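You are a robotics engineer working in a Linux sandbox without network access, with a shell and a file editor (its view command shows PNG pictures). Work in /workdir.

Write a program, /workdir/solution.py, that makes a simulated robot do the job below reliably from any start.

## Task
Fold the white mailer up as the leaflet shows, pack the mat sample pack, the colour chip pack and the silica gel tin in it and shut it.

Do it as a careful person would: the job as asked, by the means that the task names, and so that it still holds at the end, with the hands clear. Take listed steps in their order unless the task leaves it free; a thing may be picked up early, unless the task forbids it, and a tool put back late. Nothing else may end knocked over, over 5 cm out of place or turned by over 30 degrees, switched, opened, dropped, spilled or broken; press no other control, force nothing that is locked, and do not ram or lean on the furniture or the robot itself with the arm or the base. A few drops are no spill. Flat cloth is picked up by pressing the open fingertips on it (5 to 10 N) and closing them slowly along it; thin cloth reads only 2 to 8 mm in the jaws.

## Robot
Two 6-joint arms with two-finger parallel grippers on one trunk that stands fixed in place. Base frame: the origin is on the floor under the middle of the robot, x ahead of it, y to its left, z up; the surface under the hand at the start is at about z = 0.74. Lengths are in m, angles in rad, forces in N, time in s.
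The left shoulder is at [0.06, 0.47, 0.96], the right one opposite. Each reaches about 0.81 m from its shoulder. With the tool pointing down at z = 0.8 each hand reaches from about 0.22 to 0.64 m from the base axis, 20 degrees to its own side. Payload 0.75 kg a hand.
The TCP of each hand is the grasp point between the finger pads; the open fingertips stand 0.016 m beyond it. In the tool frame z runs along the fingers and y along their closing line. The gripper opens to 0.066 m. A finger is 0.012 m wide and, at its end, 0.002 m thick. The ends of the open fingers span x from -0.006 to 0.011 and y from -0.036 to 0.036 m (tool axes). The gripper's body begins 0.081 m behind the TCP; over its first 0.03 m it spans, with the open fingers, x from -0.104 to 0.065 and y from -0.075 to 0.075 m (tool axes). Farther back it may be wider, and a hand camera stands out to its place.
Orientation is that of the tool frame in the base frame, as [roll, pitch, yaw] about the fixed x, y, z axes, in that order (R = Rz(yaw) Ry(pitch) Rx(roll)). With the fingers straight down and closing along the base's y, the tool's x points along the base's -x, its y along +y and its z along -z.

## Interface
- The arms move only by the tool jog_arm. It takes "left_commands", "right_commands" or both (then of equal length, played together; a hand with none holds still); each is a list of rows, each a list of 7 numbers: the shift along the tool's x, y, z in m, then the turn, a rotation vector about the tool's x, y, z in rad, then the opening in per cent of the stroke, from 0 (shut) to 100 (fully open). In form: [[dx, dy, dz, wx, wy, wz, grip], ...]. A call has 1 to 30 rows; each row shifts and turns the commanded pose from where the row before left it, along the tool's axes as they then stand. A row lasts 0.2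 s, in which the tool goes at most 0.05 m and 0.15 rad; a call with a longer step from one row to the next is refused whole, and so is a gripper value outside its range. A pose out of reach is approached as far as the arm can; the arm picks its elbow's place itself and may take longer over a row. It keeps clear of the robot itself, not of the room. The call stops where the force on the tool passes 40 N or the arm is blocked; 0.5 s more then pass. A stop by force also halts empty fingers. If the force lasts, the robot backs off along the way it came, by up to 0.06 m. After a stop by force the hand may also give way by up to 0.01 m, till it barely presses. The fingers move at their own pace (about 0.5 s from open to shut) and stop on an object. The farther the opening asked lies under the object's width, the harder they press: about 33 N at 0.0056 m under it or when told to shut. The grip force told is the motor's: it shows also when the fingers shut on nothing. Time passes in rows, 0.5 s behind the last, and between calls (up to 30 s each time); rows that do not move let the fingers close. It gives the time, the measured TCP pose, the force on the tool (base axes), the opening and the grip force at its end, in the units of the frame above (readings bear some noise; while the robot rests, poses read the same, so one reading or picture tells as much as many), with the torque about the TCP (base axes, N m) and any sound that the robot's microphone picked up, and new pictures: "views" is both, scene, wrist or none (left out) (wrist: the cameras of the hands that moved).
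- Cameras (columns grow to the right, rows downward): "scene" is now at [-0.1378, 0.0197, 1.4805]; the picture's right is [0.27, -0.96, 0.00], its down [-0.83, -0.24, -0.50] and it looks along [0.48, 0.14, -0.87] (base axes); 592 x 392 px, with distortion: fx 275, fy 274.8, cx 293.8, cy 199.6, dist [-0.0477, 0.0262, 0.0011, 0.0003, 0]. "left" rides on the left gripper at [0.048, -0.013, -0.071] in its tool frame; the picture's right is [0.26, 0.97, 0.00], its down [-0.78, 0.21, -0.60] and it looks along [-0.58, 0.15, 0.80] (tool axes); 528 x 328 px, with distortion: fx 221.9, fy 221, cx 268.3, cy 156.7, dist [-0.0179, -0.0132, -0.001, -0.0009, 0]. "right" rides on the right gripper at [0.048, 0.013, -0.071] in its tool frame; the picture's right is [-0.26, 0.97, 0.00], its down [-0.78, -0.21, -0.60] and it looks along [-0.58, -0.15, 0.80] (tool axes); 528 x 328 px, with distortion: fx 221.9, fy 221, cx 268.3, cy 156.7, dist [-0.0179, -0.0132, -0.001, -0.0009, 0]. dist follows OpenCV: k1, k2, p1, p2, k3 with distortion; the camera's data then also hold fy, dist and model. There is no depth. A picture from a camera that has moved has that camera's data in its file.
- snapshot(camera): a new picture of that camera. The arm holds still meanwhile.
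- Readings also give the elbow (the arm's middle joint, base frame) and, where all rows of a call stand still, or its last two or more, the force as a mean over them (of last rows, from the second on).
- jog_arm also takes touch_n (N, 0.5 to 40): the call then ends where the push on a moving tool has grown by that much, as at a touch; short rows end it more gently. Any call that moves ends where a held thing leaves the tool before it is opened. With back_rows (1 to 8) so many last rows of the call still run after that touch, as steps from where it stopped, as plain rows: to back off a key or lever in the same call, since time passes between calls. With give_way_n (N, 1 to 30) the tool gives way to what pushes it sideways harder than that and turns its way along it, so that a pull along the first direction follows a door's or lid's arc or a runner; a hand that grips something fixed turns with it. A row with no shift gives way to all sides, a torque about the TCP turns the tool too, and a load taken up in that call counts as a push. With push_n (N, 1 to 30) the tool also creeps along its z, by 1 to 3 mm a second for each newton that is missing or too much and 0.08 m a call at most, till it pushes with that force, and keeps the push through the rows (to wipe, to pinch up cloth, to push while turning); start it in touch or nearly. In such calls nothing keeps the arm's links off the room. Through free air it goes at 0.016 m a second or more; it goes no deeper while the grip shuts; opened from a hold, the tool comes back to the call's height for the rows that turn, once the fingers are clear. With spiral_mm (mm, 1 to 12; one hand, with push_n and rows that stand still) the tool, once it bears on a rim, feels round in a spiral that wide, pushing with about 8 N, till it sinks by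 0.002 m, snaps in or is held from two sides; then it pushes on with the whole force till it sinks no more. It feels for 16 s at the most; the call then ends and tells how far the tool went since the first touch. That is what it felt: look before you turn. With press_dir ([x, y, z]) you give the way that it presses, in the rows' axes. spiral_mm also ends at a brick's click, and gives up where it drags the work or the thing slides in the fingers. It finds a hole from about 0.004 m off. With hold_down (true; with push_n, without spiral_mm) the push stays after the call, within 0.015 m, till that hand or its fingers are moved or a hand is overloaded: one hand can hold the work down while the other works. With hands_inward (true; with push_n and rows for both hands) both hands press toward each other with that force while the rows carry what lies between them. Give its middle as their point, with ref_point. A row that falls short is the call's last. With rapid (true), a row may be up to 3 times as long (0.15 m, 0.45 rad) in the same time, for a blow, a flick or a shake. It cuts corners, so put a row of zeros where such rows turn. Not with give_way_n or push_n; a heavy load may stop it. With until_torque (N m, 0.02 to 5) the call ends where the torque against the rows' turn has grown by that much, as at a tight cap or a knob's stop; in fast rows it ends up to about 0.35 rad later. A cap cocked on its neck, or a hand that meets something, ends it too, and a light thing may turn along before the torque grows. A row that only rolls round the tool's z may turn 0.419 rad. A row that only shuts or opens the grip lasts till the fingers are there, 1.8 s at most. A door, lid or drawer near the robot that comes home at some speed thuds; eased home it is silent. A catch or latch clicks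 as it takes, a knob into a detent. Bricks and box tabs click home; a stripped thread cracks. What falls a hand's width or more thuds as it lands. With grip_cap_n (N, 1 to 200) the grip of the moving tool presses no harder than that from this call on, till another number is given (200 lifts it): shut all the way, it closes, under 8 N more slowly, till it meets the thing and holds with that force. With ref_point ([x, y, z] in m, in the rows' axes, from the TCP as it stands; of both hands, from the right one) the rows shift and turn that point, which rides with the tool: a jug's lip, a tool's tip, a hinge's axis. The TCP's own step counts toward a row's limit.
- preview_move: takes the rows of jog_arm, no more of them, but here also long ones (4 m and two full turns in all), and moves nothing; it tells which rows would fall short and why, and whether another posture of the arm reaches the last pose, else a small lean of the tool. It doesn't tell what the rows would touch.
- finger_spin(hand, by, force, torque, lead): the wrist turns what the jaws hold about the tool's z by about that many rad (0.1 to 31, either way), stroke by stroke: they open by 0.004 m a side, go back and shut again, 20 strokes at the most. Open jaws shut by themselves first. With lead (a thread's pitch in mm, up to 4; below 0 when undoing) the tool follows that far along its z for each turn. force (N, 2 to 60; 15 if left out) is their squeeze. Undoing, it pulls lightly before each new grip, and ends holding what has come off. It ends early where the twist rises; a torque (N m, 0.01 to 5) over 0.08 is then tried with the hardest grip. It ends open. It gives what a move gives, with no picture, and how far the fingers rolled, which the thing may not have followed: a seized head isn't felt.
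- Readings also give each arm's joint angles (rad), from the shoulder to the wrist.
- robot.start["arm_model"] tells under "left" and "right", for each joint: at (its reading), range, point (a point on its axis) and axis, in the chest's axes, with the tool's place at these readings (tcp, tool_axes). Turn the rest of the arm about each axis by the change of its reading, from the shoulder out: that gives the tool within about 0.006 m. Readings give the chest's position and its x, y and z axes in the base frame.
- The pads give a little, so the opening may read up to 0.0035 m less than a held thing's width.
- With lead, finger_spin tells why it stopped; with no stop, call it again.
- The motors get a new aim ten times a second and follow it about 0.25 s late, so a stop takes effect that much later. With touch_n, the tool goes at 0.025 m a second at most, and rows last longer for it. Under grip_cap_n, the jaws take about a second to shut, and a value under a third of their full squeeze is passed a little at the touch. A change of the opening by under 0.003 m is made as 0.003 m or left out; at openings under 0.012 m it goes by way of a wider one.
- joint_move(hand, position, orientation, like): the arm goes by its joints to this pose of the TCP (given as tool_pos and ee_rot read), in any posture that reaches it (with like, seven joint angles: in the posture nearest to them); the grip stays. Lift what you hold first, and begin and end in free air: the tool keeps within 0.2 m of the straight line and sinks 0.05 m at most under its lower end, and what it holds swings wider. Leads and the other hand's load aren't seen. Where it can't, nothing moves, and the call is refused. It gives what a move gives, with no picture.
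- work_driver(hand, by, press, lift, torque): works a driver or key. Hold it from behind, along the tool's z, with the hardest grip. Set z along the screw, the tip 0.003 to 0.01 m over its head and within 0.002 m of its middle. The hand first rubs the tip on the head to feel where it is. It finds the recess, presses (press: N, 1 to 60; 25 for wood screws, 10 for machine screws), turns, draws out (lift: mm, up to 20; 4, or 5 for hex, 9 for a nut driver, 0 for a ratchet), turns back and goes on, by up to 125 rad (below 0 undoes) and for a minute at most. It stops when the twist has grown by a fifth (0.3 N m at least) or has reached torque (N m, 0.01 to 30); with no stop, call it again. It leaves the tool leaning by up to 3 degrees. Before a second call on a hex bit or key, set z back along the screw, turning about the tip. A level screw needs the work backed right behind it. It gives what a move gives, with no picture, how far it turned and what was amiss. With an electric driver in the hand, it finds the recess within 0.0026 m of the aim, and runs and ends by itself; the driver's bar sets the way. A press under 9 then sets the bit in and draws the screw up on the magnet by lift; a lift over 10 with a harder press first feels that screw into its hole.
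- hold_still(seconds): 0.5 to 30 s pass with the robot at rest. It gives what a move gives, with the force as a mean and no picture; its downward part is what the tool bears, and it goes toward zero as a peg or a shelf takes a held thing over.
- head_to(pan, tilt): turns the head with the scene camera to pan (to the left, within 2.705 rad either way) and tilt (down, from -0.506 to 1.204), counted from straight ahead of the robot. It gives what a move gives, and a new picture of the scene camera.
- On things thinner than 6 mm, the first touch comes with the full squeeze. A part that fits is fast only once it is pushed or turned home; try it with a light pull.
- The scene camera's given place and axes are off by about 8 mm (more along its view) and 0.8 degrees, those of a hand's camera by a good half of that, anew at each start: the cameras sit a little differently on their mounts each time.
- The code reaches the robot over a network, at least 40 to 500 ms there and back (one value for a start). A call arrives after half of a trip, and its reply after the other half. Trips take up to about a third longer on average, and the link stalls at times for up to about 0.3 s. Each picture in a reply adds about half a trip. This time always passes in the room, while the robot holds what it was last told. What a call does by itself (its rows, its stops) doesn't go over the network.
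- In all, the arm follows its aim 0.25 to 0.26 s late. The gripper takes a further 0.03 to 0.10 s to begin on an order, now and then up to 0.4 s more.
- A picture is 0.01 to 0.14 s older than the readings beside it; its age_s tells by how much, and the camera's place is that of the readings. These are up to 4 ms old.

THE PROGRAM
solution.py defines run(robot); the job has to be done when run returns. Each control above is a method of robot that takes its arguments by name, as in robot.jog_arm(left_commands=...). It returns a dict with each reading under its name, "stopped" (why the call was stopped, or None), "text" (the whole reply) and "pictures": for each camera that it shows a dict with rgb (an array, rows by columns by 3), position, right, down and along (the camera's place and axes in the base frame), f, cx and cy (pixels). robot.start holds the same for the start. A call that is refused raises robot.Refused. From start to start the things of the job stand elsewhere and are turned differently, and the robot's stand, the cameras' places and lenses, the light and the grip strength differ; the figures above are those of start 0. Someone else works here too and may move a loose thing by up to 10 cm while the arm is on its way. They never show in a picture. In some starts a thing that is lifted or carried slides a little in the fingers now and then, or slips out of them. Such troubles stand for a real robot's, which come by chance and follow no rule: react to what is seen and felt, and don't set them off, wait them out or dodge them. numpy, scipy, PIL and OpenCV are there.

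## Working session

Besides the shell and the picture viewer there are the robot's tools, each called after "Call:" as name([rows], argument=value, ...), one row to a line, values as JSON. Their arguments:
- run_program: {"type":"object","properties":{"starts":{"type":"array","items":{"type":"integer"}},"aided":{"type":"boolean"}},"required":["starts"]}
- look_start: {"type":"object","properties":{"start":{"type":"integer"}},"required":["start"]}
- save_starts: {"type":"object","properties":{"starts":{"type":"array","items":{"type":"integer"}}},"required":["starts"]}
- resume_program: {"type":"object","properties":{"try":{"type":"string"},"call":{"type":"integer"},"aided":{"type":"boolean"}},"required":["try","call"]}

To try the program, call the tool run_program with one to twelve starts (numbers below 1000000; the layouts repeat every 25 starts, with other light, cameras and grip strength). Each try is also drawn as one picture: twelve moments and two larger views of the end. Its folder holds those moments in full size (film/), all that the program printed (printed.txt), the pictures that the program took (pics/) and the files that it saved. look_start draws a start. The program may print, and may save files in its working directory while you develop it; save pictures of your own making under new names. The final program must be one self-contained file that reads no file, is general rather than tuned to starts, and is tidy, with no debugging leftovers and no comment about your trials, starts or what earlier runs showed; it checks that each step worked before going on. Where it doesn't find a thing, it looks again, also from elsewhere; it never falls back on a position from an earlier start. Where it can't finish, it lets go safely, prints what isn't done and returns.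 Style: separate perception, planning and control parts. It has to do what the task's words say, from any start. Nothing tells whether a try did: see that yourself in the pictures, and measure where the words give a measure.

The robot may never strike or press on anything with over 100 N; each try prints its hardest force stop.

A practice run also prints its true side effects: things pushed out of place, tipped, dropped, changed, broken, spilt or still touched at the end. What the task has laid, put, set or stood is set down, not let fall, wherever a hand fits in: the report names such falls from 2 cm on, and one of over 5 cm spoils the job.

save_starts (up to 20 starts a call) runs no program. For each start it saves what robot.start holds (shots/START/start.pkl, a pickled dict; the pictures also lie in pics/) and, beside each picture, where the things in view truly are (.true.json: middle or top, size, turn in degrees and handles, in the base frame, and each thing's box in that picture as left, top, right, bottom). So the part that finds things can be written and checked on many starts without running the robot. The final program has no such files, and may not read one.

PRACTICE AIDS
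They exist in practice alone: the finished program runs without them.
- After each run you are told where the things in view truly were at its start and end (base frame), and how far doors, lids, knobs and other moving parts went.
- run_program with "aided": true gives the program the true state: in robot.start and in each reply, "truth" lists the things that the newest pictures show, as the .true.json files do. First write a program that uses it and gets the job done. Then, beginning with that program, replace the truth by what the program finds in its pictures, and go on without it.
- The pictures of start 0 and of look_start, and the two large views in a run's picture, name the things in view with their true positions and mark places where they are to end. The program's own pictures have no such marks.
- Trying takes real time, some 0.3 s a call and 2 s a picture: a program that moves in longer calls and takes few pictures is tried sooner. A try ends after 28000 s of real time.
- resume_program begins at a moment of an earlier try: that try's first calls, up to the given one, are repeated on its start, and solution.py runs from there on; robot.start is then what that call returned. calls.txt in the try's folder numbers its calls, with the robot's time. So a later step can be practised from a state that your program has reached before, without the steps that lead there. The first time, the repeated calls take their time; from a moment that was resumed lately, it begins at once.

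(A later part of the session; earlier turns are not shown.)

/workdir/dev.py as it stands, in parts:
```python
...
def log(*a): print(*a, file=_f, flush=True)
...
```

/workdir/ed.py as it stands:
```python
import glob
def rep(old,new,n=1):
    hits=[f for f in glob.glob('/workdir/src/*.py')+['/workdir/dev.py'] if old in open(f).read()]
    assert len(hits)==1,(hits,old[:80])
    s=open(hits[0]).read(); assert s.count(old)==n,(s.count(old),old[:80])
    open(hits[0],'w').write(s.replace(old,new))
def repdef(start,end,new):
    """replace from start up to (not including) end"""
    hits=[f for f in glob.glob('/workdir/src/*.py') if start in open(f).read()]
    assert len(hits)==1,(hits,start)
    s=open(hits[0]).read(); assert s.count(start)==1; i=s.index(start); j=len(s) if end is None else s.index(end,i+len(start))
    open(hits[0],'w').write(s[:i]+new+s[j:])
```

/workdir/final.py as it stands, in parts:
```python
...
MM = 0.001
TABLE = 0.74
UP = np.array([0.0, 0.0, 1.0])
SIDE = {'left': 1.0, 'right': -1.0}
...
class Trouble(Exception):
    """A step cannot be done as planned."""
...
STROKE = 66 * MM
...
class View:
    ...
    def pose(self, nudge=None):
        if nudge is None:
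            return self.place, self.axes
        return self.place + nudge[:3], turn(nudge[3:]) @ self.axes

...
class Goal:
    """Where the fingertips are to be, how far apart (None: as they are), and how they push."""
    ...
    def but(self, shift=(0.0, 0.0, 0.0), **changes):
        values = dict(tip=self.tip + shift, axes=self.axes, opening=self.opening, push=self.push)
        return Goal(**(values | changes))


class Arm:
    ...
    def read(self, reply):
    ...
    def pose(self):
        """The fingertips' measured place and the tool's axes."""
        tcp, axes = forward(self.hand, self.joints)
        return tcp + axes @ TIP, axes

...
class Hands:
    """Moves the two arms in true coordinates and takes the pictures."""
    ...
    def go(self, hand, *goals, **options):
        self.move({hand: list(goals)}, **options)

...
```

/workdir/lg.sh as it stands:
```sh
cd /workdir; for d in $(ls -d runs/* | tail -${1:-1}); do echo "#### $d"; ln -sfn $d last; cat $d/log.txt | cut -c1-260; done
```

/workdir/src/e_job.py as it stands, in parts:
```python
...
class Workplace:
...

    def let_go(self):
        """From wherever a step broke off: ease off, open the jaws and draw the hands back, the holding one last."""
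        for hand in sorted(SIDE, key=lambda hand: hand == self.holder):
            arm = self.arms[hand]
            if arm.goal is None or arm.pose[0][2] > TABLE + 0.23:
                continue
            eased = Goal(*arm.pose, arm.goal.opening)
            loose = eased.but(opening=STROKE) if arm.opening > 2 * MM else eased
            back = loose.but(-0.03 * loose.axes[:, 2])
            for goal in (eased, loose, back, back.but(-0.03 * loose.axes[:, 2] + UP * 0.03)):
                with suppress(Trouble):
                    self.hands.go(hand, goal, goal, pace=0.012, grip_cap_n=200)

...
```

View /workdir/m.png

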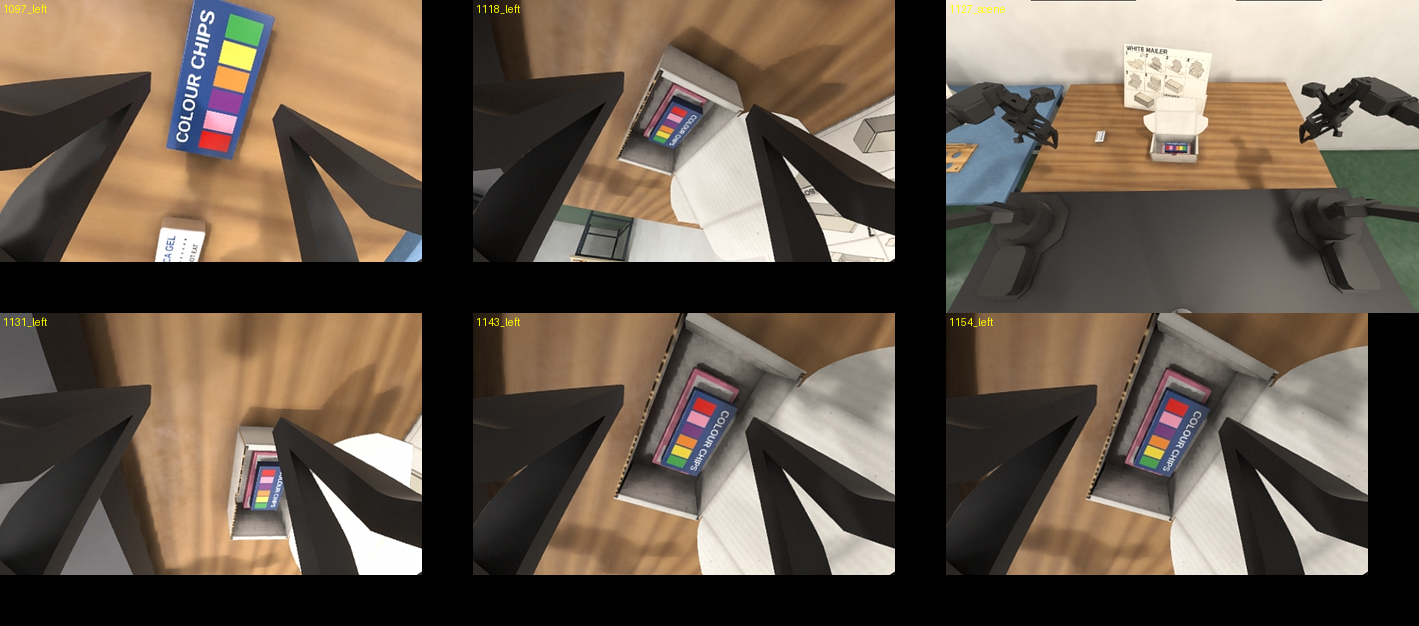

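```bash
cd /workdir && grep -n "def gripping" -A32 src/d_planning.py; grep -n "EXP\|RESUME\|STEPS" dev.py | head -20; cat drop.py | head -30; grep -n "pack" runs/139_start313/printed.txt | head
```

```text
401:def gripping(pack, half_turns, lean):
402-    """A goal with the open fingertips beside a pack's long sides, leaning along its length."""
403-    axes = pointing(np.degrees(pack.yaw) + 180 * half_turns, 90 - lean)
404-    return Goal(pack.origin + UP * (6 + 5 * np.sin(np.radians(abs(lean)))) * MM, axes, STROKE)
405-
406-
407-def grip_room(travel, goal):
408-    """The room that a grip leaves to the arm's limits; below zero if it cannot be taken."""
409-    bend, room = choose_bend(travel.hand, [goal.but(UP * 0.08), goal])
410-    if bend < 0 or min(travel.clearance(goal.tip + UP * height, goal.axes, 0) for height in (0, 0.04)) < 2 * MM:
411-        return -1.0
412-    return min(room, 0.35)
413-
414-
415-def plan_carry(travel, pack, target, steepest):
416-    """The lean and the half turns of grips on a pack and at its target: the most upright that leave room."""
417-    best, free = (0.02, None), open_air(travel.hand)
418-    for lean in range(-steepest, steepest + 1, 10):
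419-        rooms = [max((grip_room(around, gripping(place, half_turns, lean)), half_turns) for half_turns in (0, 1))
420-                 for around, place in ((travel, pack), (free, target))]
421-        merit = min(rooms[0][0], rooms[1][0]) * (1 - abs(lean) / 100)
422-        if merit > best[0]:
423-            best = (merit, (lean, rooms[0][1], rooms[1][1]))
424-    return best[1]
425-
426-
427-def drag_way(hand, pack, things):
428-    """A shift that takes a pack toward easy reach and keeps it off some points."""
429-    ways = [np.array([0.4, y * SIDE[hand], TABLE]) - pack.origin for y in (0.36, 0.44, 0.28, 0.52, 0.2)]
430-    ways = [way * min(1.0, 0.08 / np.linalg.norm(way)) for way in ways]
431-    return max(ways, key=lambda way: min(0.02, pack.gap(things - way / 2), pack.gap(things - way)))
432-
433-
6:_f = open('log.txt', 'w'); RESUME=None; STOP=None; EXP=None; MAXFAIL=3; TRACE=(); ONLY=None; STEPS=999; DONE=[]
72:    if STOP and STOP in name or s.tries[name]>=MAXFAIL+3*name.startswith(('find the mailer','slide','start')) or s.work.lost and len(DONE)>1 and 'find the mailer' in DONE[-2]  or len(DONE)>STEPS: log('stop before',name,n); raise Stop
106:    if RESUME:
107:        opts=[unflat(pickle.load(open(f'/workdir/runs/{r}/mark{n}.pkl','rb'))) for r,n in (RESUME if isinstance(RESUME,list) else [RESUME])]
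111:        log('END',EXP(W) if EXP else J.do()); W.park(); W.hands.wait(20); W.hands.picture('scene'); log('final',tru(),'tops',*[round(P.F.get(k,0)) for k in ('top+','top-')],*[np.r_[W.box.local(P.P[k][:3]*MM),P.P[k][4]].round().astype(int) for k in PACK_SIZES if k in P.P])
_go=Hands.go
def go(s,hand,*goals,**o):
    if sys._getframe(1).f_code.co_name=='put_in' and len(goals)==3 and o.get('pace')==0.025:
        name=sys._getframe(1).f_locals['name']
        if DROPS.get(name):
            x=DROPS[name].pop(0); b=J.work.box; g=goals[1].but(b.axes[:,0]*(x-b.local(goals[1].tip)[0])*MM)
            _go(s,hand,goals[0],g,**o)
            try: _go(s,hand,g.but(opening=STROKE),g.but(opening=STROKE),g.but(opening=STROKE),grip_cap_n=200)
            except Trouble: pass
            s.picture(hand); t=s.robot.P[name]; log('   DROP',name[:5],x,b.local(t[:3]*MM),t[3:]); raise Slip('test')
    return _go(s,hand,*goals,**o)
Hands.go=go
```

```bash
cd /workdir && python - <<'E'
from ed import *
rep('''    def let_go(self):
        """From wherever a step broke off: ease off, open the jaws and draw the hands back, the holding one last."""
        for hand in sorted(SIDE, key=lambda hand: hand == self.holder):
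            arm = self.arms[hand]
            if arm.goal is None or arm.pose[0][2] > TABLE + 0.23:
                continue
            eased = Goal(*arm.pose, arm.goal.opening)
''','''    def set_down(self, hand):
        """If the jaws are still shut on a pack, lower it until it rests on something."""
        arm = self.arms[hand]
        with suppress(Trouble):
            for share in (0, 1):
                if arm.goal.opening == 0 and arm.opening > 0.03:
                    depth = share * max(arm.pose[0][2] - TABLE - 5 * MM, 0)
                    self.hands.go(hand, Goal(*arm.pose).but(-UP * depth), pace=0.006, touch_n=14)

    def let_go(self):
        """From wherever a step broke off: ease off, open the jaws and draw the hands back, the holding one last."""
        for hand in sorted(SIDE, key=lambda hand: hand == self.holder):
            arm = self.arms[hand]
            if arm.goal is None or arm.pose[0][2] > TABLE + 0.23:
                continue
            self.set_down(hand)
            eased = Goal(*arm.pose, arm.goal.opening)
''')
E
sed -n 60,115p dev.py; grep -n "pack the" runs/139_start313/log.txt runs/139_start319/log.txt | cut -c1-150; cat mk.sh
```

```text
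    return o
def mark():
    W=J.work; P=W.hands.robot
    pickle.dump(flat(dict(n=P.n,F=P.F,P=P.P,tries=J.tries,work={k:v for k,v in W.__dict__.items() if k not in('hands','arms')},cal=W.hands.calibration.__dict__,arms={h:{k:v for k,v in a.__dict__.items() if k!='calibration'} for h,a in W.arms.items()})),open(f'mark{P.n}.pkl','wb'))
def diff(b):
    P=J.work.hands.robot; t=P.P.get('white mailer')
    return ('' if t is None else f"d({b.x*1000-t[0]:.0f},{b.y*1000-t[1]:.0f},{np.degrees(wrap(b.yaw-np.radians(t[3]))):.0f}) ")+' '.join(f"{short(k)}:{v:.0f}" for k,v in b.folds.items() if (abs(P.F[k]-v)>4.5 and k[0]!='t' or abs(P.F[k]-v)>9 if k in P.F else abs(v)>2.5 and not P.F))
class Stop(Exception): pass
_attempt=Job.attempt
def attempt(s,name,step):
    P=s.work.hands.robot; P.step=name; n=P.n; t=time.time(); mark()
    DONE.append(name)
    if STOP and STOP in name or s.tries[name]>=MAXFAIL+3*name.startswith(('find the mailer','slide','start')) or s.work.lost and len(DONE)>1 and 'find the mailer' in DONE[-2]  or len(DONE)>STEPS: log('stop before',name,n); raise Stop
    def wrapped():
        try: step()
        except Trouble as e:
            tb=[f for f in traceback.extract_tb(e.__traceback__) if f.name not in('wrapped','go','move','check','call')]; log('   TROUBLE',P.n,str(e)[:120],*[f'{f.name}:{f.lineno}' for f in tb],*[err(h) for h in SIDE if s.work.arms[h].goal],tru()); raise
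    _attempt(s,name,wrapped); W=s.work
    x=''
    for k in PACK_SIZES:
        if k in name and k in P.P: x=f'true{P.P[k].astype(int)}'+(f' d({W.packs[k].x*1000-P.P[k][0]:.0f},{W.packs[k].y*1000-P.P[k][1]:.0f},{(np.degrees(W.packs[k].yaw)-P.P[k][3]+90)%180-90:.0f})' if k in W.packs else '')
    if 'calib' in name: x=f'foot {np.interp([-.08,0,.08],W.bounds[:,1],W.bounds[:,0])*1000} {[k[0] for k in W.packs]} {[len(q) for q in W.hands.calibration.series]}'
    log(f'{n} {name.replace("the ","")} {time.time()-t:.0f}s:',x,*([tru(),'|',diff(W.box) if W.box else '',*SH] if not x or 'calib' in name else []),f'pk{PEAK[0]:.0f},{PEAK[1]:.0f}'); SH.clear(); PEAK[:]=0
Job.attempt=attempt
SH=[]; _track=track
def track(views,shapes,fixed):
    f=_track(views,shapes,fixed); P=J.work.hands.robot; SH.append(f'{f.agreeing}/{f.expected}')
    pickle.dump(flat(dict(views=views,shapes=shapes,fixed=fixed,F=P.F,P=P.P,step=P.step,got=f.mailer)),open(f'survey{P.n}.pkl','wb')); return f
PEEK=None; BOTH=True; SPLIT=(); _creep=Hands.creep
def creep(s,hand,*goals,**o):
    if sys._getframe(1).f_code.co_name in SPLIT and any(t in s.robot.step for t in TRACE):
        if PEEK: s.picture(PEEK)
        for g in goals:
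            _creep(s,hand,g,**o); log('    -',s.robot.n,np.round(J.work.box.local(g.tip)).astype(int),err(hand),*([err(OTHER[hand])] if BOTH else []),tru(ONLY))
    else:
        if PEEK and any(t in s.robot.step for t in TRACE): s.picture(PEEK)
        _creep(s,hand,*goals,**o)
Hands.creep=creep
_fib=find_in_box
def find_in_box(view,box,name,floor,under):
    p=_fib(view,box,name,floor,under); P=J.work.hands.robot; t=P.P.get(name)
    pickle.dump(flat(dict(view=view,box=box,name=name,floor=floor,P=P.P,under=list(under))),open(f'inbox{P.n}.pkl','wb'))
    log('   inbox',P.n,name[:5],p and (box.local(p.origin).astype(int),int(np.degrees(p.yaw-box.yaw))),'true',t is not None and (box.local(t[:3]*MM).astype(int),int((t[3]-np.degrees(box.yaw)+90)%180-90),t[4])); return p
def run(robot):
    global J
    t0=time.time(); P=Proxy(robot); J=Job(P); W=J.work
    if RESUME:
        opts=[unflat(pickle.load(open(f'/workdir/runs/{r}/mark{n}.pkl','rb'))) for r,n in (RESUME if isinstance(RESUME,list) else [RESUME])]
        s=min(opts,key=lambda s:sum(np.linalg.norm(s['arms'][h]['tcp']-W.arms[h].tcp) for h in SIDE if 'left_tool_pos' in robot.start)+1e-3*sum(np.abs(s['P'][k]-P.P[k]).sum() for k in P.P if k in s['P'])+1e-3*sum(abs(s['F'][k]-P.F[k]) for k in P.F if k in s['F'])); P.n=s['n']; P.F=s['F']|P.F; P.P=s['P']|P.P; W.__dict__.update(s['work']); W.packed=W.packed if isinstance(W.packed,dict) else {k:Pack(k,W.box.x,W.box.y,W.box.yaw) for k in W.packed}; W.hands.calibration.__dict__.update(s['cal']); W.hands.calibration.finger_fits={h:[f if len(f)==3 else (1.,*f) for f in v] for h,v in s['cal']['finger_fits'].items()}; J.tries=Counter({k:v for k,v in s['tries'].items() if k.startswith(('square','press','raise the front','raise the back'))})
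        for h,a in W.arms.items(): a.__dict__.update(s['arms'][h])
    try:
        log('END',EXP(W) if EXP else J.do()); W.park(); W.hands.wait(20); W.hands.picture('scene'); log('final',tru(),'tops',*[round(P.F.get(k,0)) for k in ('top+','top-')],*[np.r_[W.box.local(P.P[k][:3]*MM),P.P[k][4]].round().astype(int) for k in PACK_SIZES if k in P.P])
    except Stop: pass
    except Exception: log(traceback.format_exc()[-900:])
    log('calls',P.n,'time',round(time.time()-t0),'cpu',round(time.process_time()))
cd /workdir; cat src/[a-e]_*.py dev.py "$@" > solution.py; python -m pyflakes solution.py 2>/dev/null | grep -v 'imported but\|redefinition' ; python -c "import ast;ast.parse(open('solution.py').read())"
```

```bash
cd /workdir && python - <<'E'
from ed import *
rep('''        """If the jaws are still shut on a pack, lower it until it rests on something."""
        arm = self.arms[hand]
        with suppress(Trouble):
            for share in (0, 1):
                if arm.goal.opening == 0 and arm.opening > 0.03:
                    depth = share * max(arm.pose[0][2] - TABLE - 5 * MM, 0)
                    self.hands.go(hand, Goal(*arm.pose).but(-UP * depth), pace=0.006, touch_n=14)
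''','''        """If the jaws stay wide though they are told to shut, lower the pack in them until it rests on something."""
        arm = self.arms[hand]
        here = Goal(*arm.pose, 0.0)
        with suppress(Trouble):
            self.hands.go(hand, here, here)
            if arm.opening > 0.03:
                self.hands.go(hand, here.but(UP * min(TABLE + 5 * MM - here.tip[2], 0)), pace=0.006, touch_n=14)
''')
rep('''            self.set_down(hand)
            eased = Goal(*arm.pose, arm.goal.opening)
            loose = eased.but(opening=STROKE) if arm.opening > 2 * MM else eased
''','''            gap = arm.opening
            if arm.goal.opening == 0 and gap > 0.03:
                self.set_down(hand)
            eased = Goal(*arm.pose, arm.goal.opening)
            loose = eased.but(opening=STROKE) if gap > 2 * MM else eased
''')
E
grep -n "pack " runs/139_start313/log.txt | cut -c1-120
cat > exp.py <<'E'
RESUME=('139_start313',MARK0); MAXFAIL=8; STOP='set the lid upright'
_go=Hands.go; BREAK={'mat sample pack':'above','colour chip pack':'beside','silica gel tin':'above'}
def go(s,hand,*goals,**o):
    f=sys._getframe(1)
    if f.f_code.co_name=='put_in' and len(goals)==3 and o.get('pace')==0.025 and f.f_locals['name'] in BREAK:
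        k=BREAK.pop(f.f_locals['name'])
        _go(s,hand,*(goals if k=='above' else goals[:1]),**o); log('  BREAK',k,s.arms[hand].pose[0]*1000); raise Trouble('test')
    try: _go(s,hand,*goals,**o)
    finally:
        if f.f_code.co_name=='set_down': log('  set_down',s.arms[hand].pose[0]*1000,s.arms[hand].opening)
Hands.go=go
E
M=$(grep "pack mat" runs/139_start313/log.txt | head -1 | cut -d' ' -f1); echo $M; sed -i "s/MARK0/$M/" exp.py; sh mk.sh exp.py
```

```text
2:18 set aside mat sample pack 11s: true[ 425 -373  748    0    0] d(5,3,0) pk2,7
30:854 pack mat sample pack 14s: true[423  -9 751 -90   0] pk4,7
32:878 pack colour chip pack 16s: true[425 -10 767 -89   0] pk9,3
34:904 pack silica gel tin 16s: true[424 -10 783  90   0] pk9,2
854
```

Call:
resume_program(try="139_start313", call=854, aided=true)

```text
start 313: the program ran to its end; ended at 1525 s after 50 calls; force stops 0; side effects: sm box front is still touched; sm box back is still touched; picture: runs/142_start313/film.png
truly, at the start (base frame, m): white mailer middle [0.304, 0.121, 0.741], turned -56.0 degrees; mat sample pack middle [0.415, -0.188, 0.748], turned 44.0 degrees; white mailer inside top [0.307, 0.123, 0.743], turned -56.0 degrees; colour chip pack middle [0.279, 0.522, 0.748], turned 142.0 degrees; silica gel tin middle [0.474, 0.408, 0.748], turned -151.0 degrees; white mailer right front ear middle [0.303, -0.022, 0.741], turned to -0.0 degrees (shut 90.0, open 0.0); white mailer front wall middle [0.236, 0.075, 0.741], turned to -0.0 degrees (shut 90.0, open 0.0); white mailer right outer wall middle [0.377, 0.014, 0.741], turned to -0.0 degrees (shut 90.0, open 0.0); white mailer right wall top middle [0.396, -0.014, 0.741], turned to 0.0 degrees (shut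 90.0, open 0.0); white mailer right inner wall middle [0.414, -0.041, 0.741], turned to 0.0 degrees (shut 90.0, open 0.0); white mailer right back ear middle [0.438, 0.069, 0.741], turned to 0.0 degrees (shut 90.0, open 0.0); white mailer left lid wing middle [0.379, 0.304, 0.741], turned to 0.0 degrees (shut 90.0, open 0.0); white mailer back wall middle [0.373, 0.168, 0.741], turned to -0.0 degrees (shut 90.0, open 0.0); white mailer left back ear middle [0.305, 0.265, 0.741], turned to 0.0 degrees (shut 90.0, open 0.0); white mailer left outer wall middle [0.232, 0.228, 0.741], turned to -0.0 degrees (shut 90.0, open 0.0); white mailer tuck flap middle [0.504, 0.257, 0.741], turned to -0.0 degrees (shut 90.0, open 0.0)
truly, at the end (base frame, m): white mailer middle [0.558, -0.146, 0.909], turned 65.0 degrees; mat sample pack middle [0.556, -0.145, 0.919], turned 67.0 degrees; white mailer inside top [0.554, -0.145, 0.91], turned 65.0 degrees; colour chip pack middle [0.279, 0.522, 0.748], turned 142.0 degrees; silica gel tin middle [0.474, 0.408, 0.748], turned -151.0 degrees; white mailer back wall middle [0.503, -0.131, 0.937], turned to 84.6 degrees (shut 90.0, open 0.0); white mailer front wall middle [0.603, -0.179, 0.939], turned to 84.6 degrees (shut 90.0, open 0.0); white mailer right inner wall middle [0.589, -0.077, 0.969], turned to 85.8 degrees (shut 90.0, open 0.0); white mailer right outer wall middle [0.592, -0.071, 0.972], turned to 89.5 degrees (shut 90.0, open 0.0); white mailer right back ear middle [0.561, -0.06, 0.971], turned to 89.4 degrees (shut 90.0, open 0.0); white mailer right front ear middle [0.62, -0.088, 0.972], turned to 89.4 degrees (shut 90.0, open 0.0); white mailer right wall top middle [0.586, -0.083, 0.999], turned to 93.5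 degrees (shut 90.0, open 0.0); white mailer left inner wall middle [0.517, -0.233, 0.906], turned to 87.3 degrees (shut 90.0, open 0.0); white mailer left wall top middle [0.51, -0.245, 0.933], turned to 92.0 degrees (shut 90.0, open 0.0); white mailer lid middle [0.459, -0.137, 1.0], turned to -35.4 degrees (shut 90.0, open 0.0); white mailer right lid wing middle [0.503, -0.045, 1.04], turned to 6.3 degrees (shut 90.0, open 0.0)
truly, parts that move: white mailer right front ear turns from 90 (shut) to 0 (open) degrees: -0 at the start, -20.9 to 142.6 on the way, 89.4 at the end; white mailer front wall turns from 90 (shut) to 0 (open) degrees: -0 at the start, -0 to 143.9 on the way, 84.6 at the end; white mailer right outer wall turns from 90 (shut) to 0 (open) degrees: -0 at the start, -0.1 to 90.4 on the way, 89.5 at the end; white mailer right wall top turns from 90 (shut) to 0 (open) degrees: 0 at the start, -0.3 to 98.6 on the way, 93.5 at the end; white mailer right inner wall turns from 90 (shut) to 0 (open) degrees: 0 at the start, 0 to 107.4 on the way, 85.8 at the end; white mailer right back ear turns from 90 (shut) to 0 (open) degrees: 0 at the start, -34.9 to 138.2 on the way, 89.4 at the end; white mailer left lid wing turns from 90 (shut) to 0 (open) degrees: 0 at the start, 0 to 0.1 on the way, 0.1 at the end; white mailer back wall turns from 90 (shut) to 0 (open) degrees: -0 at the start, -0.2 to 149.8 on the way, 84.6 at the end
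Could not pack the mat sample pack: test.
Could not find the mailer again: the mailer cannot be made out.
```

```bash
cd /workdir && sh lg.sh 1 | cut -c1-220
```

```text
#### runs/142_start313
  BREAK above [424.1  -6.4 818.7]
   TROUBLE 867 test put_in:2016 l e[0 -1 0] F[1 1 0] o66.1 g0.0 r e[1 -3 -1] F[0 -1 1] o54.2 g29.7 [421,-6,-90,t0] B=89 F=89 lid=-36 w+=6
  set_down [423.1  -8.3 816.6] 0.0542
  set_down [423.7  -5.9 749.1] 0.0542
   MOVED 873 white  [421.  -6. 742. -90.   0.] -> [413. -19. 824. -91.   1.]
854 pack mat sample pack 15s: true[415 -23 834 -89   1] pk4,9
   TROUBLE 897 the mailer cannot be made out survey:1831 l e[1 -1 1] F[-5 -5 -1] o66.1 gNone r e[0 -1 -1] F[2 -4 -1] o63.5 gNone [561,-142,65,t20] B=85 F=85 lid=-35 w+=6
873 find mailer again 39s:  [558,-146,65,t20] B=85 F=85 lid=-35 w+=6 | d(-133,141,-155) F:90 B:90 13/901 5/399 7/360 pk9,9
stop before find the mailer again 904
calls 904 time 54 cpu 10
```

```bash
cd /workdir && python - <<'E'
from ed import *
rep('''here.but(UP * min(TABLE + 5 * MM - here.tip[2], 0))''','''here.but(UP * min(TABLE + 0.02 - here.tip[2], 0))''')
rep('''"""If the jaws stay wide though they are told to shut, lower the pack in them until it rests on something."""''',
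    '''"""If the jaws stay wide though they are told to shut, lower the pack that is in them."""''')
rep('''            loose = eased.but(opening=STROKE) if gap > 2 * MM else eased
''','''            room = max(arm.opening + 4 * MM, 0.03) if hand == self.loading else STROKE      # wide jaws jam in the box
            loose = eased.but(opening=room) if gap > 2 * MM else eased
''')
E
grep -n "loading" src/*.py; cp exp.py exp_break.py; sh mk.sh exp.py
```

```text
src/e_job.py:20:        self.holder = self.just_measured = self.loading = None
src/e_job.py:98:            room = max(arm.opening + 4 * MM, 0.03) if hand == self.loading else STROKE      # wide jaws jam in the box
src/e_job.py:264:        self.packed[name], self.loading = pack, None
src/e_job.py:378:    work.loading = hand
src/e_job.py:406:    hand, box = work.loading, work.box
src/e_job.py:412:                work.loading = None
src/e_job.py:833:                yield f'find the {name}', partial(recover if work.loading else Workplace.seek_pack, work, name)
```

Call:
resume_program(try="139_start313", call=854, aided=true)

```text
start 313: the program ran to its end; ended at 1723 s after 201 calls; force stops 0; side effects: none; picture: runs/143_start313/film.png
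truly, at the start (base frame, m): white mailer middle [0.304, 0.121, 0.741], turned -56.0 degrees; mat sample pack middle [0.415, -0.188, 0.748], turned 44.0 degrees; white mailer inside top [0.307, 0.123, 0.743], turned -56.0 degrees; colour chip pack middle [0.279, 0.522, 0.748], turned 142.0 degrees; silica gel tin middle [0.474, 0.408, 0.748], turned -151.0 degrees; white mailer right front ear middle [0.303, -0.022, 0.741], turned to -0.0 degrees (shut 90.0, open 0.0); white mailer front wall middle [0.236, 0.075, 0.741], turned to -0.0 degrees (shut 90.0, open 0.0); white mailer right outer wall middle [0.377, 0.014, 0.741], turned to -0.0 degrees (shut 90.0, open 0.0); white mailer right wall top middle [0.396, -0.014, 0.741], turned to 0.0 degrees (shut 90.0, open 0.0); white mailer right inner wall middle [0.414, -0.041, 0.741], turned to 0.0 degrees (shut 90.0, open 0.0); white mailer right back ear middle [0.438, 0.069, 0.741], turned to 0.0 degrees (shut 90.0, open 0.0); white mailer left lid wing middle [0.379, 0.304, 0.741], turned to 0.0 degrees (shut 90.0, open 0.0); white mailer back wall middle [0.373, 0.168, 0.741], turned to -0.0 degrees (shut 90.0, open 0.0); white mailer left back ear middle [0.305, 0.265, 0.741], turned to 0.0 degrees (shut 90.0, open 0.0); white mailer left outer wall middle [0.232, 0.228, 0.741], turned to -0.0 degrees (shut 90.0, open 0.0); white mailer tuck flap middle [0.504, 0.257, 0.741], turned to -0.0 degrees (shut 90.0, open 0.0)
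truly, at the end (base frame, m): white mailer middle [0.416, -0.002, 0.741], turned -91.0 degrees; mat sample pack middle [0.416, -0.005, 0.751], turned -90.0 degrees; white mailer inside top [0.42, -0.002, 0.743], turned -91.0 degrees; colour chip pack middle [0.419, -0.011, 0.767], turned -91.0 degrees; silica gel tin middle [0.414, -0.015, 0.783], turned 90.0 degrees; white mailer left wall top middle [0.418, 0.094, 0.802], turned to 92.0 degrees (shut 90.0, open 0.0); white mailer front wall middle [0.363, 0.0, 0.772], turned to 89.3 degrees (shut 90.0, open 0.0); white mailer left front ear middle [0.388, 0.094, 0.771], turned to 89.4 degrees (shut 90.0, open 0.0); white mailer left inner wall middle [0.418, 0.09, 0.772], turned to 87.3 degrees (shut 90.0, open 0.0); white mailer left outer wall middle [0.418, 0.097, 0.772], turned to 89.5 degrees (shut 90.0, open 0.0); white mailer lid middle [0.499, -0.004, 0.844], turned to -35.1 degrees (shut 90.0, open 0.0); white mailer left lid wing middle [0.501, 0.106, 0.844], turned to 0.1 degrees (shut 90.0, open 0.0); white mailer back wall middle [0.468, -0.003, 0.772], turned to 89.2 degrees (shut 90.0, open 0.0); white mailer right wall top middle [0.413, -0.097, 0.802], turned to 92.4 degrees (shut 90.0, open 0.0); white mailer tuck flap middle [0.544, -0.005, 0.907], turned to -0.0 degrees (shut 90.0, open 0.0); white mailer right inner wall middle [0.413, -0.093, 0.772], turned to 87.0 degrees (shut 90.0, open 0.0)
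truly, parts that move: white mailer right front ear turns from 90 (shut) to 0 (open) degrees: -0 at the start, -0 to 90 on the way, 89.4 at the end; white mailer front wall turns from 90 (shut) to 0 (open) degrees: -0 at the start, -0 to 89.3 on the way, 89.3 at the end; white mailer right outer wall turns from 90 (shut) to 0 (open) degrees: -0 at the start, -0 to 90.4 on the way, 89.5 at the end; white mailer right wall top turns from 90 (shut) to 0 (open) degrees: 0 at the start, 0 to 94.9 on the way, 92.4 at the end; white mailer right inner wall turns from 90 (shut) to 0 (open) degrees: 0 at the start, 0 to 87 on the way, 87 at the end; white mailer right back ear turns from 90 (shut) to 0 (open) degrees: 0 at the start, 0 to 89.4 on the way, 89.4 at the end; white mailer left lid wing turns from 90 (shut) to 0 (open) degrees: 0 at the start, 0 to 0.1 on the way, 0.1 at the end; white mailer back wall turns from 90 (shut) to 0 (open) degrees: -0 at the start, -0 to 89.2 on the way, 89.2 at the end
Could not pack the mat sample pack: test.
Could not pack the colour chip pack: test.
Could not pack the silica gel tin: test.
```

```bash
cd /workdir && sh lg.sh 1 | cut -c1-220
```

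```text
#### runs/143_start313
  BREAK above [423.5  -5.7 818.9]
   TROUBLE 867 test put_in:2017 l e[0 -1 0] F[1 0 -1] o66.1 g0.1 r e[0 -3 -1] F[0 -1 1] o54.2 g29.8 [421,-6,-90,t0] B=89 F=89 lid=-36 w+=6
  set_down [421.5  -6.7 815.9] 0.0542
  set_down [423.4  -5.4 759.8] 0.0542
854 pack mat sample pack 12s: true[418 -10 751 -90   0] pk4,7
873 find mailer again 6s:  [417,-7,-91,t0] B=89 F=89 lid=-35 w+=6 | d(3,1,-0)  519/901 pk4,6
   inbox 901 mat s (array([3, 0, 3]), 0) true (array([ 3, -2, 11]), 1, np.float64(0.0))
   inbox 912 mat s (array([3, 0, 3]), 0) true (array([ 3, -2, 11]), 1, np.float64(0.0))
882 find mat sample pack 18s: true[418 -10 751 -90   0] pk5,8
912 slide mailer to its place 15s:  [415,-2,-91,t0] B=89 F=89 lid=-35 w+=6 | d(4,1,-0)  577/953 pk5,8
  BREAK beside [419.5 182.3 833. ]
   TROUBLE 948 test put_in:2017 l e[2 -5 -2] F[0 0 -3] o49.0 g29.6 r e[0 -1 -1] F[0 1 0] o65.7 g0.2 [415,-2,-91,t0] B=89 F=89 lid=-35 w+=6
  set_down [416.2 182.2 832.8] 0.049
  set_down [417.5 180.8 761.8] 0.049
933 pack colour chip pack 13s: true[411 177 748 -93   0] pk5,3
954 find mailer again 6s:  [415,-2,-91,t0] B=89 F=89 lid=-35 w+=6 | d(4,1,-0)  546/970 pk4,4
963 find colour chip pack 3s: true[411 177 748 -93   0] d(3,1,0) pk5,3
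   inbox 993 colou (array([ 7,  2, 19]), 0) true (array([10,  0, 27]), 0, np.float64(0.0))
968 pack colour chip pack 13s: true[419 -11 767 -91   0] pk8,3
  BREAK above [418.  -9. 819.]
   TROUBLE 1010 test put_in:2017 l e[0 -3 -1] F[-1 -1 1] o38.9 g30.6 r e[0 -2 -1] F[-1 0 -1] o65.7 g0.1 [416,-2,-91,t0] B=89 F=89 lid=-35 w+=6
  set_down [417.7  -9.7 818.9] 0.0389
   ! 1012 stopped in row 10 (left hand): the force on the tool changed by as much as was asked; the commanded pose now lies on the row's line, as far along as the tool got
  set_down [419.5 -13.1 782.2] 0.0389
993 pack silica gel tin 15s: true[414 -15 783  90   0] pk7,2
1016 find mailer again 6s:  [416,-2,-91,t0] B=89 F=89 lid=-35 w+=6 | d(3,1,-0)  540/951 pk5,4
   inbox 1044 silic (array([12, -3, 35]), 0) true (array([13, -4, 43]), 1, np.float64(0.0))
   inbox 1055 silic (array([12, -3, 35]), 0) true (array([13, -4, 43]), 1, np.float64(0.0))
1025 find silica gel tin 17s: true[414 -15 783  90   0] pk8,4
stop before set the lid upright 1055
calls 1055 time 125 cpu 12
```

```bash
cd /workdir && grep -h "TROUBLE.*left the tool.*put_in\|TROUBLE.*left the tool.*set_aside\|TROUBLE.*not in the jaws" runs/1[0-3]*/log.txt | sed 's/a move ended early: stopped in//; s/the commanded pose[^_]*_/_/' | cut -c1-210 | tail -24
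```

```text
   TROUBLE 51  row 8 (right hand): the held thing left the tool; _aside:1916 carry:1883 l e[0 -1 -1] F[0 1 1] o66.0 g0.0 r e[0 0 0] F[0 -1 0] o0.0 g23.9 [374,20,-101,t0] 
   TROUBLE 991  row 8 (left hand): the held thing left the tool; _aside:1941 carry:1908 l e[0 0 0] F[-1 -1 0] o9.6 g0.0 r e[0 0 0] F[-1 1 0] o66.0 g0.1 [429,-7,-88,t0] B=89 F=89 lid=-35 w+=6
   TROUBLE 1047  row 5 (left hand): the held thing left the tool; _in:1963 carry:1908 l e[0 0 0] F[0 -2 1] o0.0 g0.4 r e[0 0 0] F[0 0 0] o66.0 g0.0 [429,-7,-88,t0] B=89 F=89 lid=-35 w+=6
   TROUBLE 1077 a move ended early: stopped (left hand): the held thing left the tool; _in:1963 carry:1907 travel:1638 jump:1005 l e[0 0 0] F[0 0 -2] o13.6 g0.1 r e[0 0 0] F[1 0 1] o66.0 g0.1 [429,-7,-88,t0] B=
   TROUBLE 28  row 5 (right hand): the held thing left the tool; _aside:1941 carry:1908 l e[0 0 0] F[1 2 0] o66.0 g0.0 r e[0 0 0] F[0 0 0] o0.0 g18.1 [343,160,-74,t0] 
   TROUBLE 74  row 4 (left hand): the held thing left the tool; _aside:1942 carry:1909 l e[0 0 0] F[1 1 0] o0.0 g3.2 r e[0 0 0] F[0 0 1] o66.1 g0.1 [430,-67,120,t0] 
   TROUBLE 870  row 5 (right hand): the held thing left the tool; _in:1964 carry:1909 l e[0 0 0] F[0 1 0] o66.1 g0.1 r e[0 0 0] F[-1 1 0] o0.0 g0.0 [421,6,-88,t0] B=89 F=89 lid=-36 w+=6
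   TROUBLE 1048  row 5 (right hand): the held thing left the tool; _in:1980 carry:1922 l e[0 0 0] F[0 2 0] o66.0 g0.1 r e[0 0 0] F[0 0 0] o6.5 g0.1 [427,-17,-88,t0] B=89 F=89 lid=-35 w+=5
   TROUBLE 44 the silica gel tin is not in the jaws set_aside:1964 pick_up:1913 check_grip:1921 l e[1 2 2] F[0 -1 1] o0.0 g26.1 r e[1 -1 0] F[0 1 0] o66.0 g0.0 [324,-120,-132,t0] 
   TROUBLE 65 the silica gel tin is not in the jaws set_aside:1964 pick_up:1913 check_grip:1921 l e[1 1 5] F[0 -2 0] o0.0 g12.3 r e[1 -1 0] F[0 0 -1] o66.0 g0.1 [324,-120,-132,t0] 
   TROUBLE 86 the silica gel tin is not in the jaws set_aside:1964 pick_up:1913 check_grip:1921 l e[1 0 2] F[0 -2 1] o0.0 g8.8 r e[1 -1 0] F[0 1 1] o66.0 g0.0 [324,-120,-132,t0] 
   TROUBLE 107 the silica gel tin is not in the jaws set_aside:1964 pick_up:1913 check_grip:1921 l e[1 0 3] F[0 -5 1] o0.0 g9.4 r e[1 -1 0] F[0 0 0] o66.0 g0.0 [324,-120,-132,t0] 
   TROUBLE 128 the silica gel tin is not in the jaws set_aside:1964 pick_up:1913 check_grip:1921 l e[2 0 2] F[0 0 1] o0.0 g25.6 r e[1 -1 0] F[0 0 0] o66.0 g0.1 [324,-120,-132,t0] 
   TROUBLE 149 the silica gel tin is not in the jaws set_aside:1964 pick_up:1913 check_grip:1921 l e[0 2 3] F[1 -2 2] o0.0 g25.6 r e[1 -1 0] F[0 -1 1] o66.0 g0.0 [324,-120,-132,t0] 
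   TROUBLE 1036  row 15 (left hand): the held thing left the tool; _in:2002 carry:1944 l e[0 0 0] F[0 0 -1] o0.0 g16.8 r e[0 0 0] F[0 0 0] o66.0 g0.0 [423,-2,-91,t0] B=89 F=89 lid=-33 w+=6
   TROUBLE 949  row 11 (right hand): the held thing left the tool; _in:2002 carry:1944 l e[0 0 0] F[0 0 1] o65.5 g0.1 r e[0 0 0] F[-1 0 0] o0.0 g18.2 [425,-6,-89,t0] B=89 F=89 lid=-34 w+=6
```

```bash
cd /workdir && cat mc.py; cat lib.py | head -30
```

```text
# kinematic Monte-Carlo of arranging and packing: python mc.py first last
exec(open('lib.py').read())
import os,re,io,contextlib
L=pickle.load(open('layouts.pkl','rb')); BN={}
if os.path.exists('bounds.pkl'): BN=pickle.load(open('bounds.pkl','rb'))
else:
    for d in sorted(glob.glob('runs/11[378]_*')):
        ms=sorted(int(re.findall(r'mark(\d+)',f)[0]) for f in glob.glob(d+'/mark*.pkl'))
        BN[int(d.split('start')[1])%25]=pickle.load(open(f'{d}/mark{ms[1]}.pkl','rb'))['work']['bounds']
    pickle.dump(BN,open('bounds.pkl','wb'))
START=pickle.load(open('shots/7/start.pkl','rb')); START['text']=''
def layout(seed):
    r=np.random.default_rng(seed)
    while True:
        k=r.integers(25); T=L[k]; sh=r.uniform(-.03,.03,2); b=BN[k]+[sh[0],0]; m=T['white mailer']
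        box=Mailer(m[0]+sh[0]+r.uniform(-.025,.025),m[1]+sh[1]+r.uniform(-.04,.04),wrap(np.radians(m[2]+r.uniform(-25,25)*(7 if seed>=1000 and r.random()<.3 else 1))))
        if seed>=2000:
            mid=Mailer(m[0],m[1],np.radians(m[2])).at([0,85,0])[:2]+sh+r.uniform(-.03,.03,2); yaw=r.uniform(-np.pi,np.pi); box=Mailer(*(mid-rot_z(yaw)[:2,1]*.085),yaw)
        if box.cloud()[:,0].min()<.115: continue
        P={n:Pack(n,*(np.array(T[n][:2])+sh+r.uniform(-.045,.045,2)*(2.2 if seed>=1000 else 1)),r.uniform(0,np.pi)) for n in PACK_SIZES}
        if leaflet_gap(box,b)<.005 or box.x<.24: continue
        if any(p.gap(box.cloud())<.012 or p.x<.22 or p.x>.65 or abs(p.y)>.53 or any(o is not p and p.gap(o.cloud(.01))<.02 for o in P.values()) or np.min(np.interp(p.cloud()[:,1],b[:,1],b[:,0])-p.cloud()[:,0])<.01 for p in P.values()): continue
        return k,box,P,b
class Fake:
    class Refused(Exception): pass
    start=START
    def __getattr__(s,n): return lambda **k: dict(text='',stopped=None,pictures=START['pictures'])
class S: pass
def pose(a):
    if a.goal: return a.goal.tip,a.goal.axes
    t,R=forward(a.hand,a.q); return t+R@TIP,R
Arm.pose=property(pose); Arm.joints=property(lambda a:a.aim if a.aim is not None else a.q)
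def note(kind,gap):
    if gap<S.hits.get((S.step,kind),1): S.hits[S.step,kind]=gap
def watch(hand,tip,axes,opening):
    T=Travel(hand,opening,np.zeros((0,3))); lf=Travel(hand,opening,leaflet_cloud(S.work.bounds)); lf.DECK=(-9,0)
    if (g:=T.clearance(tip,axes,0))<-.004: note('deck',g)
    if (g:=lf.clearance(tip,axes,0))<0: note('leaflet',g)
    for n,p in S.P.items():
        if n not in S.step and n not in S.work.packed:
            T=Travel(hand,opening,p.cloud(.01)); T.DECK=(-9,0)
            if (g:=T.clearance(tip,axes,0))<-.003: note(n[:3],g)
_row=Arm.row_to
def row_to(a,g):
    r=_row(a,g); a.opening=g.opening
    for n in S.P:
        if n in S.step and g.opening==0 and S.holding: a.opening=S.P[n].size[1]-.001
    S.count+=1
    if S.count%3==0: watch(a.hand,g.tip,g.axes,a.opening)
    return r
Arm.row_to=row_to
_jump=Hands.jump
def jump(s,h,g,b):
    q0=s.arms[h].joints; _jump(s,h,g,b); q1=s.arms[h].aim
    for t in np.linspace(0,1,8):
        p,R=forward(h,q0+t*(q1-q0)); watch(h,p+R@TIP,R,s.arms[h].opening)
Hands.jump=jump; Hands.look=lambda s,h:True
def measure_pack(view,pack,box): S.P[pack.name]=pack; return pack
def bare(view,points,box,pack): b=S.work.bounds; return np.all(np.abs(points[:,1])<.53) and np.all(points[:,0]<np.interp(points[:,1],b[:,1],b[:,0]))
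def calibrate(W,count):
    W.park(); W.calibrated+=1
    for h in SIDE:
        n=sum(bool(W.look_from(h,W.box.at([0,50,0]),*o)) for o in OUTLOOKS[:5]); W.park(h)
        if n<3: note('outlooks',n*.001)
Workplace.calibrate=calibrate
def survey(W,*shapes): W.lost=False; W.park()
Workplace.survey=survey
def look_at_pack(W,h,n): W.packs[n]=S.P[n]
Workplace.look_at_pack=look_at_pack
def seek_pack(W,n):
    p=S.P[n]; h=nearer_hand(p); W.park()
    if not any(W.look_down(h,np.maximum(p.origin,[.3,-1,0]),.24,*o) for o in ((105,100),(60,80),(10,85))): raise Trouble('no look')
    W.packs[n]=p
Workplace.seek_pack=seek_pack
def check_packed(W,h,n): W.packed[n]=Pack(n,W.box.x,W.box.y,W.box.yaw,W.stack_top); W.loading=None
Workplace.check_packed=check_packed
_pd=plan_drag
def plan_drag(t,p,w): r=_pd(t,p,w); S.way=r and r[1]; return r
_drag=drag
def drag(W,n):
    S.holding=False; S.log.append('drag'); _drag(W,n); p=S.P[n]
    for t in np.linspace(0,1,5):
        q=p.placed(*(p.origin+t*S.way)[:2],p.yaw)
        for o in S.P.values():
            if o is not p and o.name not in W.packed and q.gap(o.cloud(.005))<=0: note('drags into '+o.name[:3],0)
        if q.gap(W.box.cloud())<=0: note('drags into blank',0)
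    S.P[n]=q
_ps=plan_slide
def plan_slide(poses):
    r=_ps(poses)
    for p in r[2]:
        if leaflet_gap(p,S.work.bounds)<0 and p is not poses[-1] and leaflet_gap(poses[-1],S.work.bounds)>0: note('blank-leaflet',leaflet_gap(p,S.work.bounds))
        for o in S.P.values():
            if o.gap(p.cloud())<=0: note('blank-'+o.name[:3],0)
    return r
def folding(J):
    W=J.work
    def fold():
        f={n+MARK[s]:v for s in (1,-1) for n,v in LOCKED_SIDE.items()}|dict(front=90,back=90,lid=-35); W.box=BENCH.folded(f); W.locked={1,-1}
    if not W.locked: yield 'fold',fold
Job.folding=folding; Job.shutting=lambda J:iter(())
_att=Job.attempt
def attempt(J,name,step):
    S.step=name; S.holding=True; S.log.append(name.replace('the ','').replace('set aside','as')[:8]); o=io.StringIO()
    with contextlib.redirect_stdout(o): _att(J,name,step)
    if o.getvalue(): S.log.append('!'+o.getvalue().split(':',1)[1].strip()[:60]); S.bad=True
Job.attempt=attempt
def one(seed,verbose=False):
    k,box,P,b=layout(seed); J=Job(Fake()); W=S.work=J.work; W.box,W.packs,W.bounds=box,dict(P),b
    S.P,S.hits,S.log,S.count,S.bad=dict(P),{},[],0,False
    end=J.do()
    if end or S.bad or S.hits or verbose:
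        lg=[x for i,x in enumerate(S.log) if S.log[:i].count(x)<2 and x[:4] not in('cali','find')]
        print(seed,'FAIL' if end else 'ok',f'L{k}',*[f'({t.x*1000:.0f},{t.y*1000:.0f},{np.degrees(t.yaw):.0f})' for t in (box,*P.values())],*(lg if end or S.bad or verbose else []),{f'{a[:13]}/{b}':round(v*1000) for (a,b),v in S.hits.items()},flush=True)
    return J
if __name__=='__main__':
    for seed in (range(int(sys.argv[1]),int(sys.argv[2])) if len(sys.argv)==3 else map(int,sys.argv[2:])): one(seed,sys.argv[1]=='v')
    print('done')
import pickle,time,json,glob,sys
for _f in sorted(glob.glob('/workdir/src/[a-e]_*.py')): exec(compile(open(_f).read(),_f,'exec'))
np.set_printoptions(precision=1,suppress=True,linewidth=200)
def save(n,im): cv2.imwrite('/workdir/v/'+n+'.png',im[...,::-1])
def seat_of(r,h):
    P=np.array(r[h+'_tool_pos']);S=Rotation.from_euler('xyz',r[h+'_ee_rot']).as_matrix();c,R=given_pose(r['pictures'][h])
    return inverse(h,P,S),(S.T@(c-P),S.T@R)
def draw(view,m,nudge=None,sc=2):
    im=cv2.resize(view.rgb,None,fx=sc,fy=sc,interpolation=cv2.INTER_CUBIC); o=Outline(view,m,nudge); off,fo=seek_edges(view,o,2.5)
    for u,f,l,su in zip((o.pixels+.5)*sc-.5,fo&(np.abs(off)<1.2),o.line,o.sure): cv2.circle(im,(int(round(u[0])),int(round(u[1]))),1,((0,255,255) if l else (0,255,0)) if f else ((255,0,255) if l else (255,0,0)) if su else (0,0,255),-1)
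    return im
TN={'front wall':'front','back wall':'back','lid':'lid','tuck flap':'tuck'}
for _w,_m in (('left','-'),('right','+')):
    for _a,_b in (('outer wall','outer'),('wall top','top'),('inner wall','inner'),('front ear','front ear'),('back ear','back ear'),('lid wing','wing')): TN[f'{_w} {_a}']=_b+_m
def true_folds(T): return {TN[t['name'][13:]]:t['now'] for t in T or [] if t['name'][13:] in TN and 'now' in t}
def true_pose(T): return next(((*t['centre'][:2],np.radians(t['yaw'])) for t in T or [] if t['name']=='white mailer'),None)
exec(open('/workdir/hand.py').read())
def load_view(f):
    d=pickle.load(open(f,'rb')); v=View(d['picture'],d['place'],d['axes'],d['doubt']); b=d['box']; return v,Mailer(*b),d
def unflat(o):
    if isinstance(o,Counter): return o
    if isinstance(o,dict): return {k:unflat(v) for k,v in o.items()}
    if type(o) is tuple and len(o)==5 and isinstance(o[0],str) and o[0]=='VIEW': return View(*o[1:])
    if type(o) is tuple and len(o)==3 and isinstance(o[0],str) and o[0]=='OBJ':
        x=object.__new__(globals()[o[1]]); x.__dict__.update(unflat(o[2])); return x
    if type(o) in (list,tuple): return type(o)(unflat(v) for v in o)
    return o
def load(f): return unflat(pickle.load(open(f,'rb')))
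def load_work(run,n):
    s=load(f'/workdir/runs/{run}/mark{n}.pkl'); W=object.__new__(Workplace); W.__dict__.update(s['work']); c=Calibration(); c.__dict__.update(s['cal']); W.cal=c
```

```bash
cd /workdir && (timeout 500 python mc.py 300 340 > mcA.txt 2>&1 &) ; timeout 500 python mc.py 2300 2340 > mcB.txt 2>&1; sleep 20; cut -c1-260 mcA.txt mcB.txt
```

```text
done
2329 ok L6 (305,-162,-51) (380,-407,157) (317,308,30) (627,176,132) {'set aside the/col': -3}
done
```

```bash
cd /workdir && cat src/[a-e]_*.py > final.py && cp final.py solution.py && diff final_24.py final.py; awk 'length>120{print FNR": "length}' final.py; python -c "import ast;ast.parse(open('solution.py').read())"
```

```text
1716a1717,1725
>     def set_down(self, hand):
>         """If the jaws stay wide though they are told to shut, lower the pack that is in them."""
>         arm = self.arms[hand]
>         here = Goal(*arm.pose, 0.0)
>         with suppress(Trouble):
>             self.hands.go(hand, here, here)
>             if arm.opening > 0.03:
>                 self.hands.go(hand, here.but(UP * min(TABLE + 0.02 - here.tip[2], 0)), pace=0.006, touch_n=14)
> 
1722a1732,1734
>             gap = arm.opening
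>             if arm.goal.opening == 0 and gap > 0.03:
>                 self.set_down(hand)
1724c1736,1737
<             loose = eased.but(opening=STROKE) if arm.opening > 2 * MM else eased
---
>             room = max(arm.opening + 4 * MM, 0.03) if hand == self.loading else STROKE      # wide jaws jam in the box
>             loose = eased.but(opening=room) if gap > 2 * MM else eased
```

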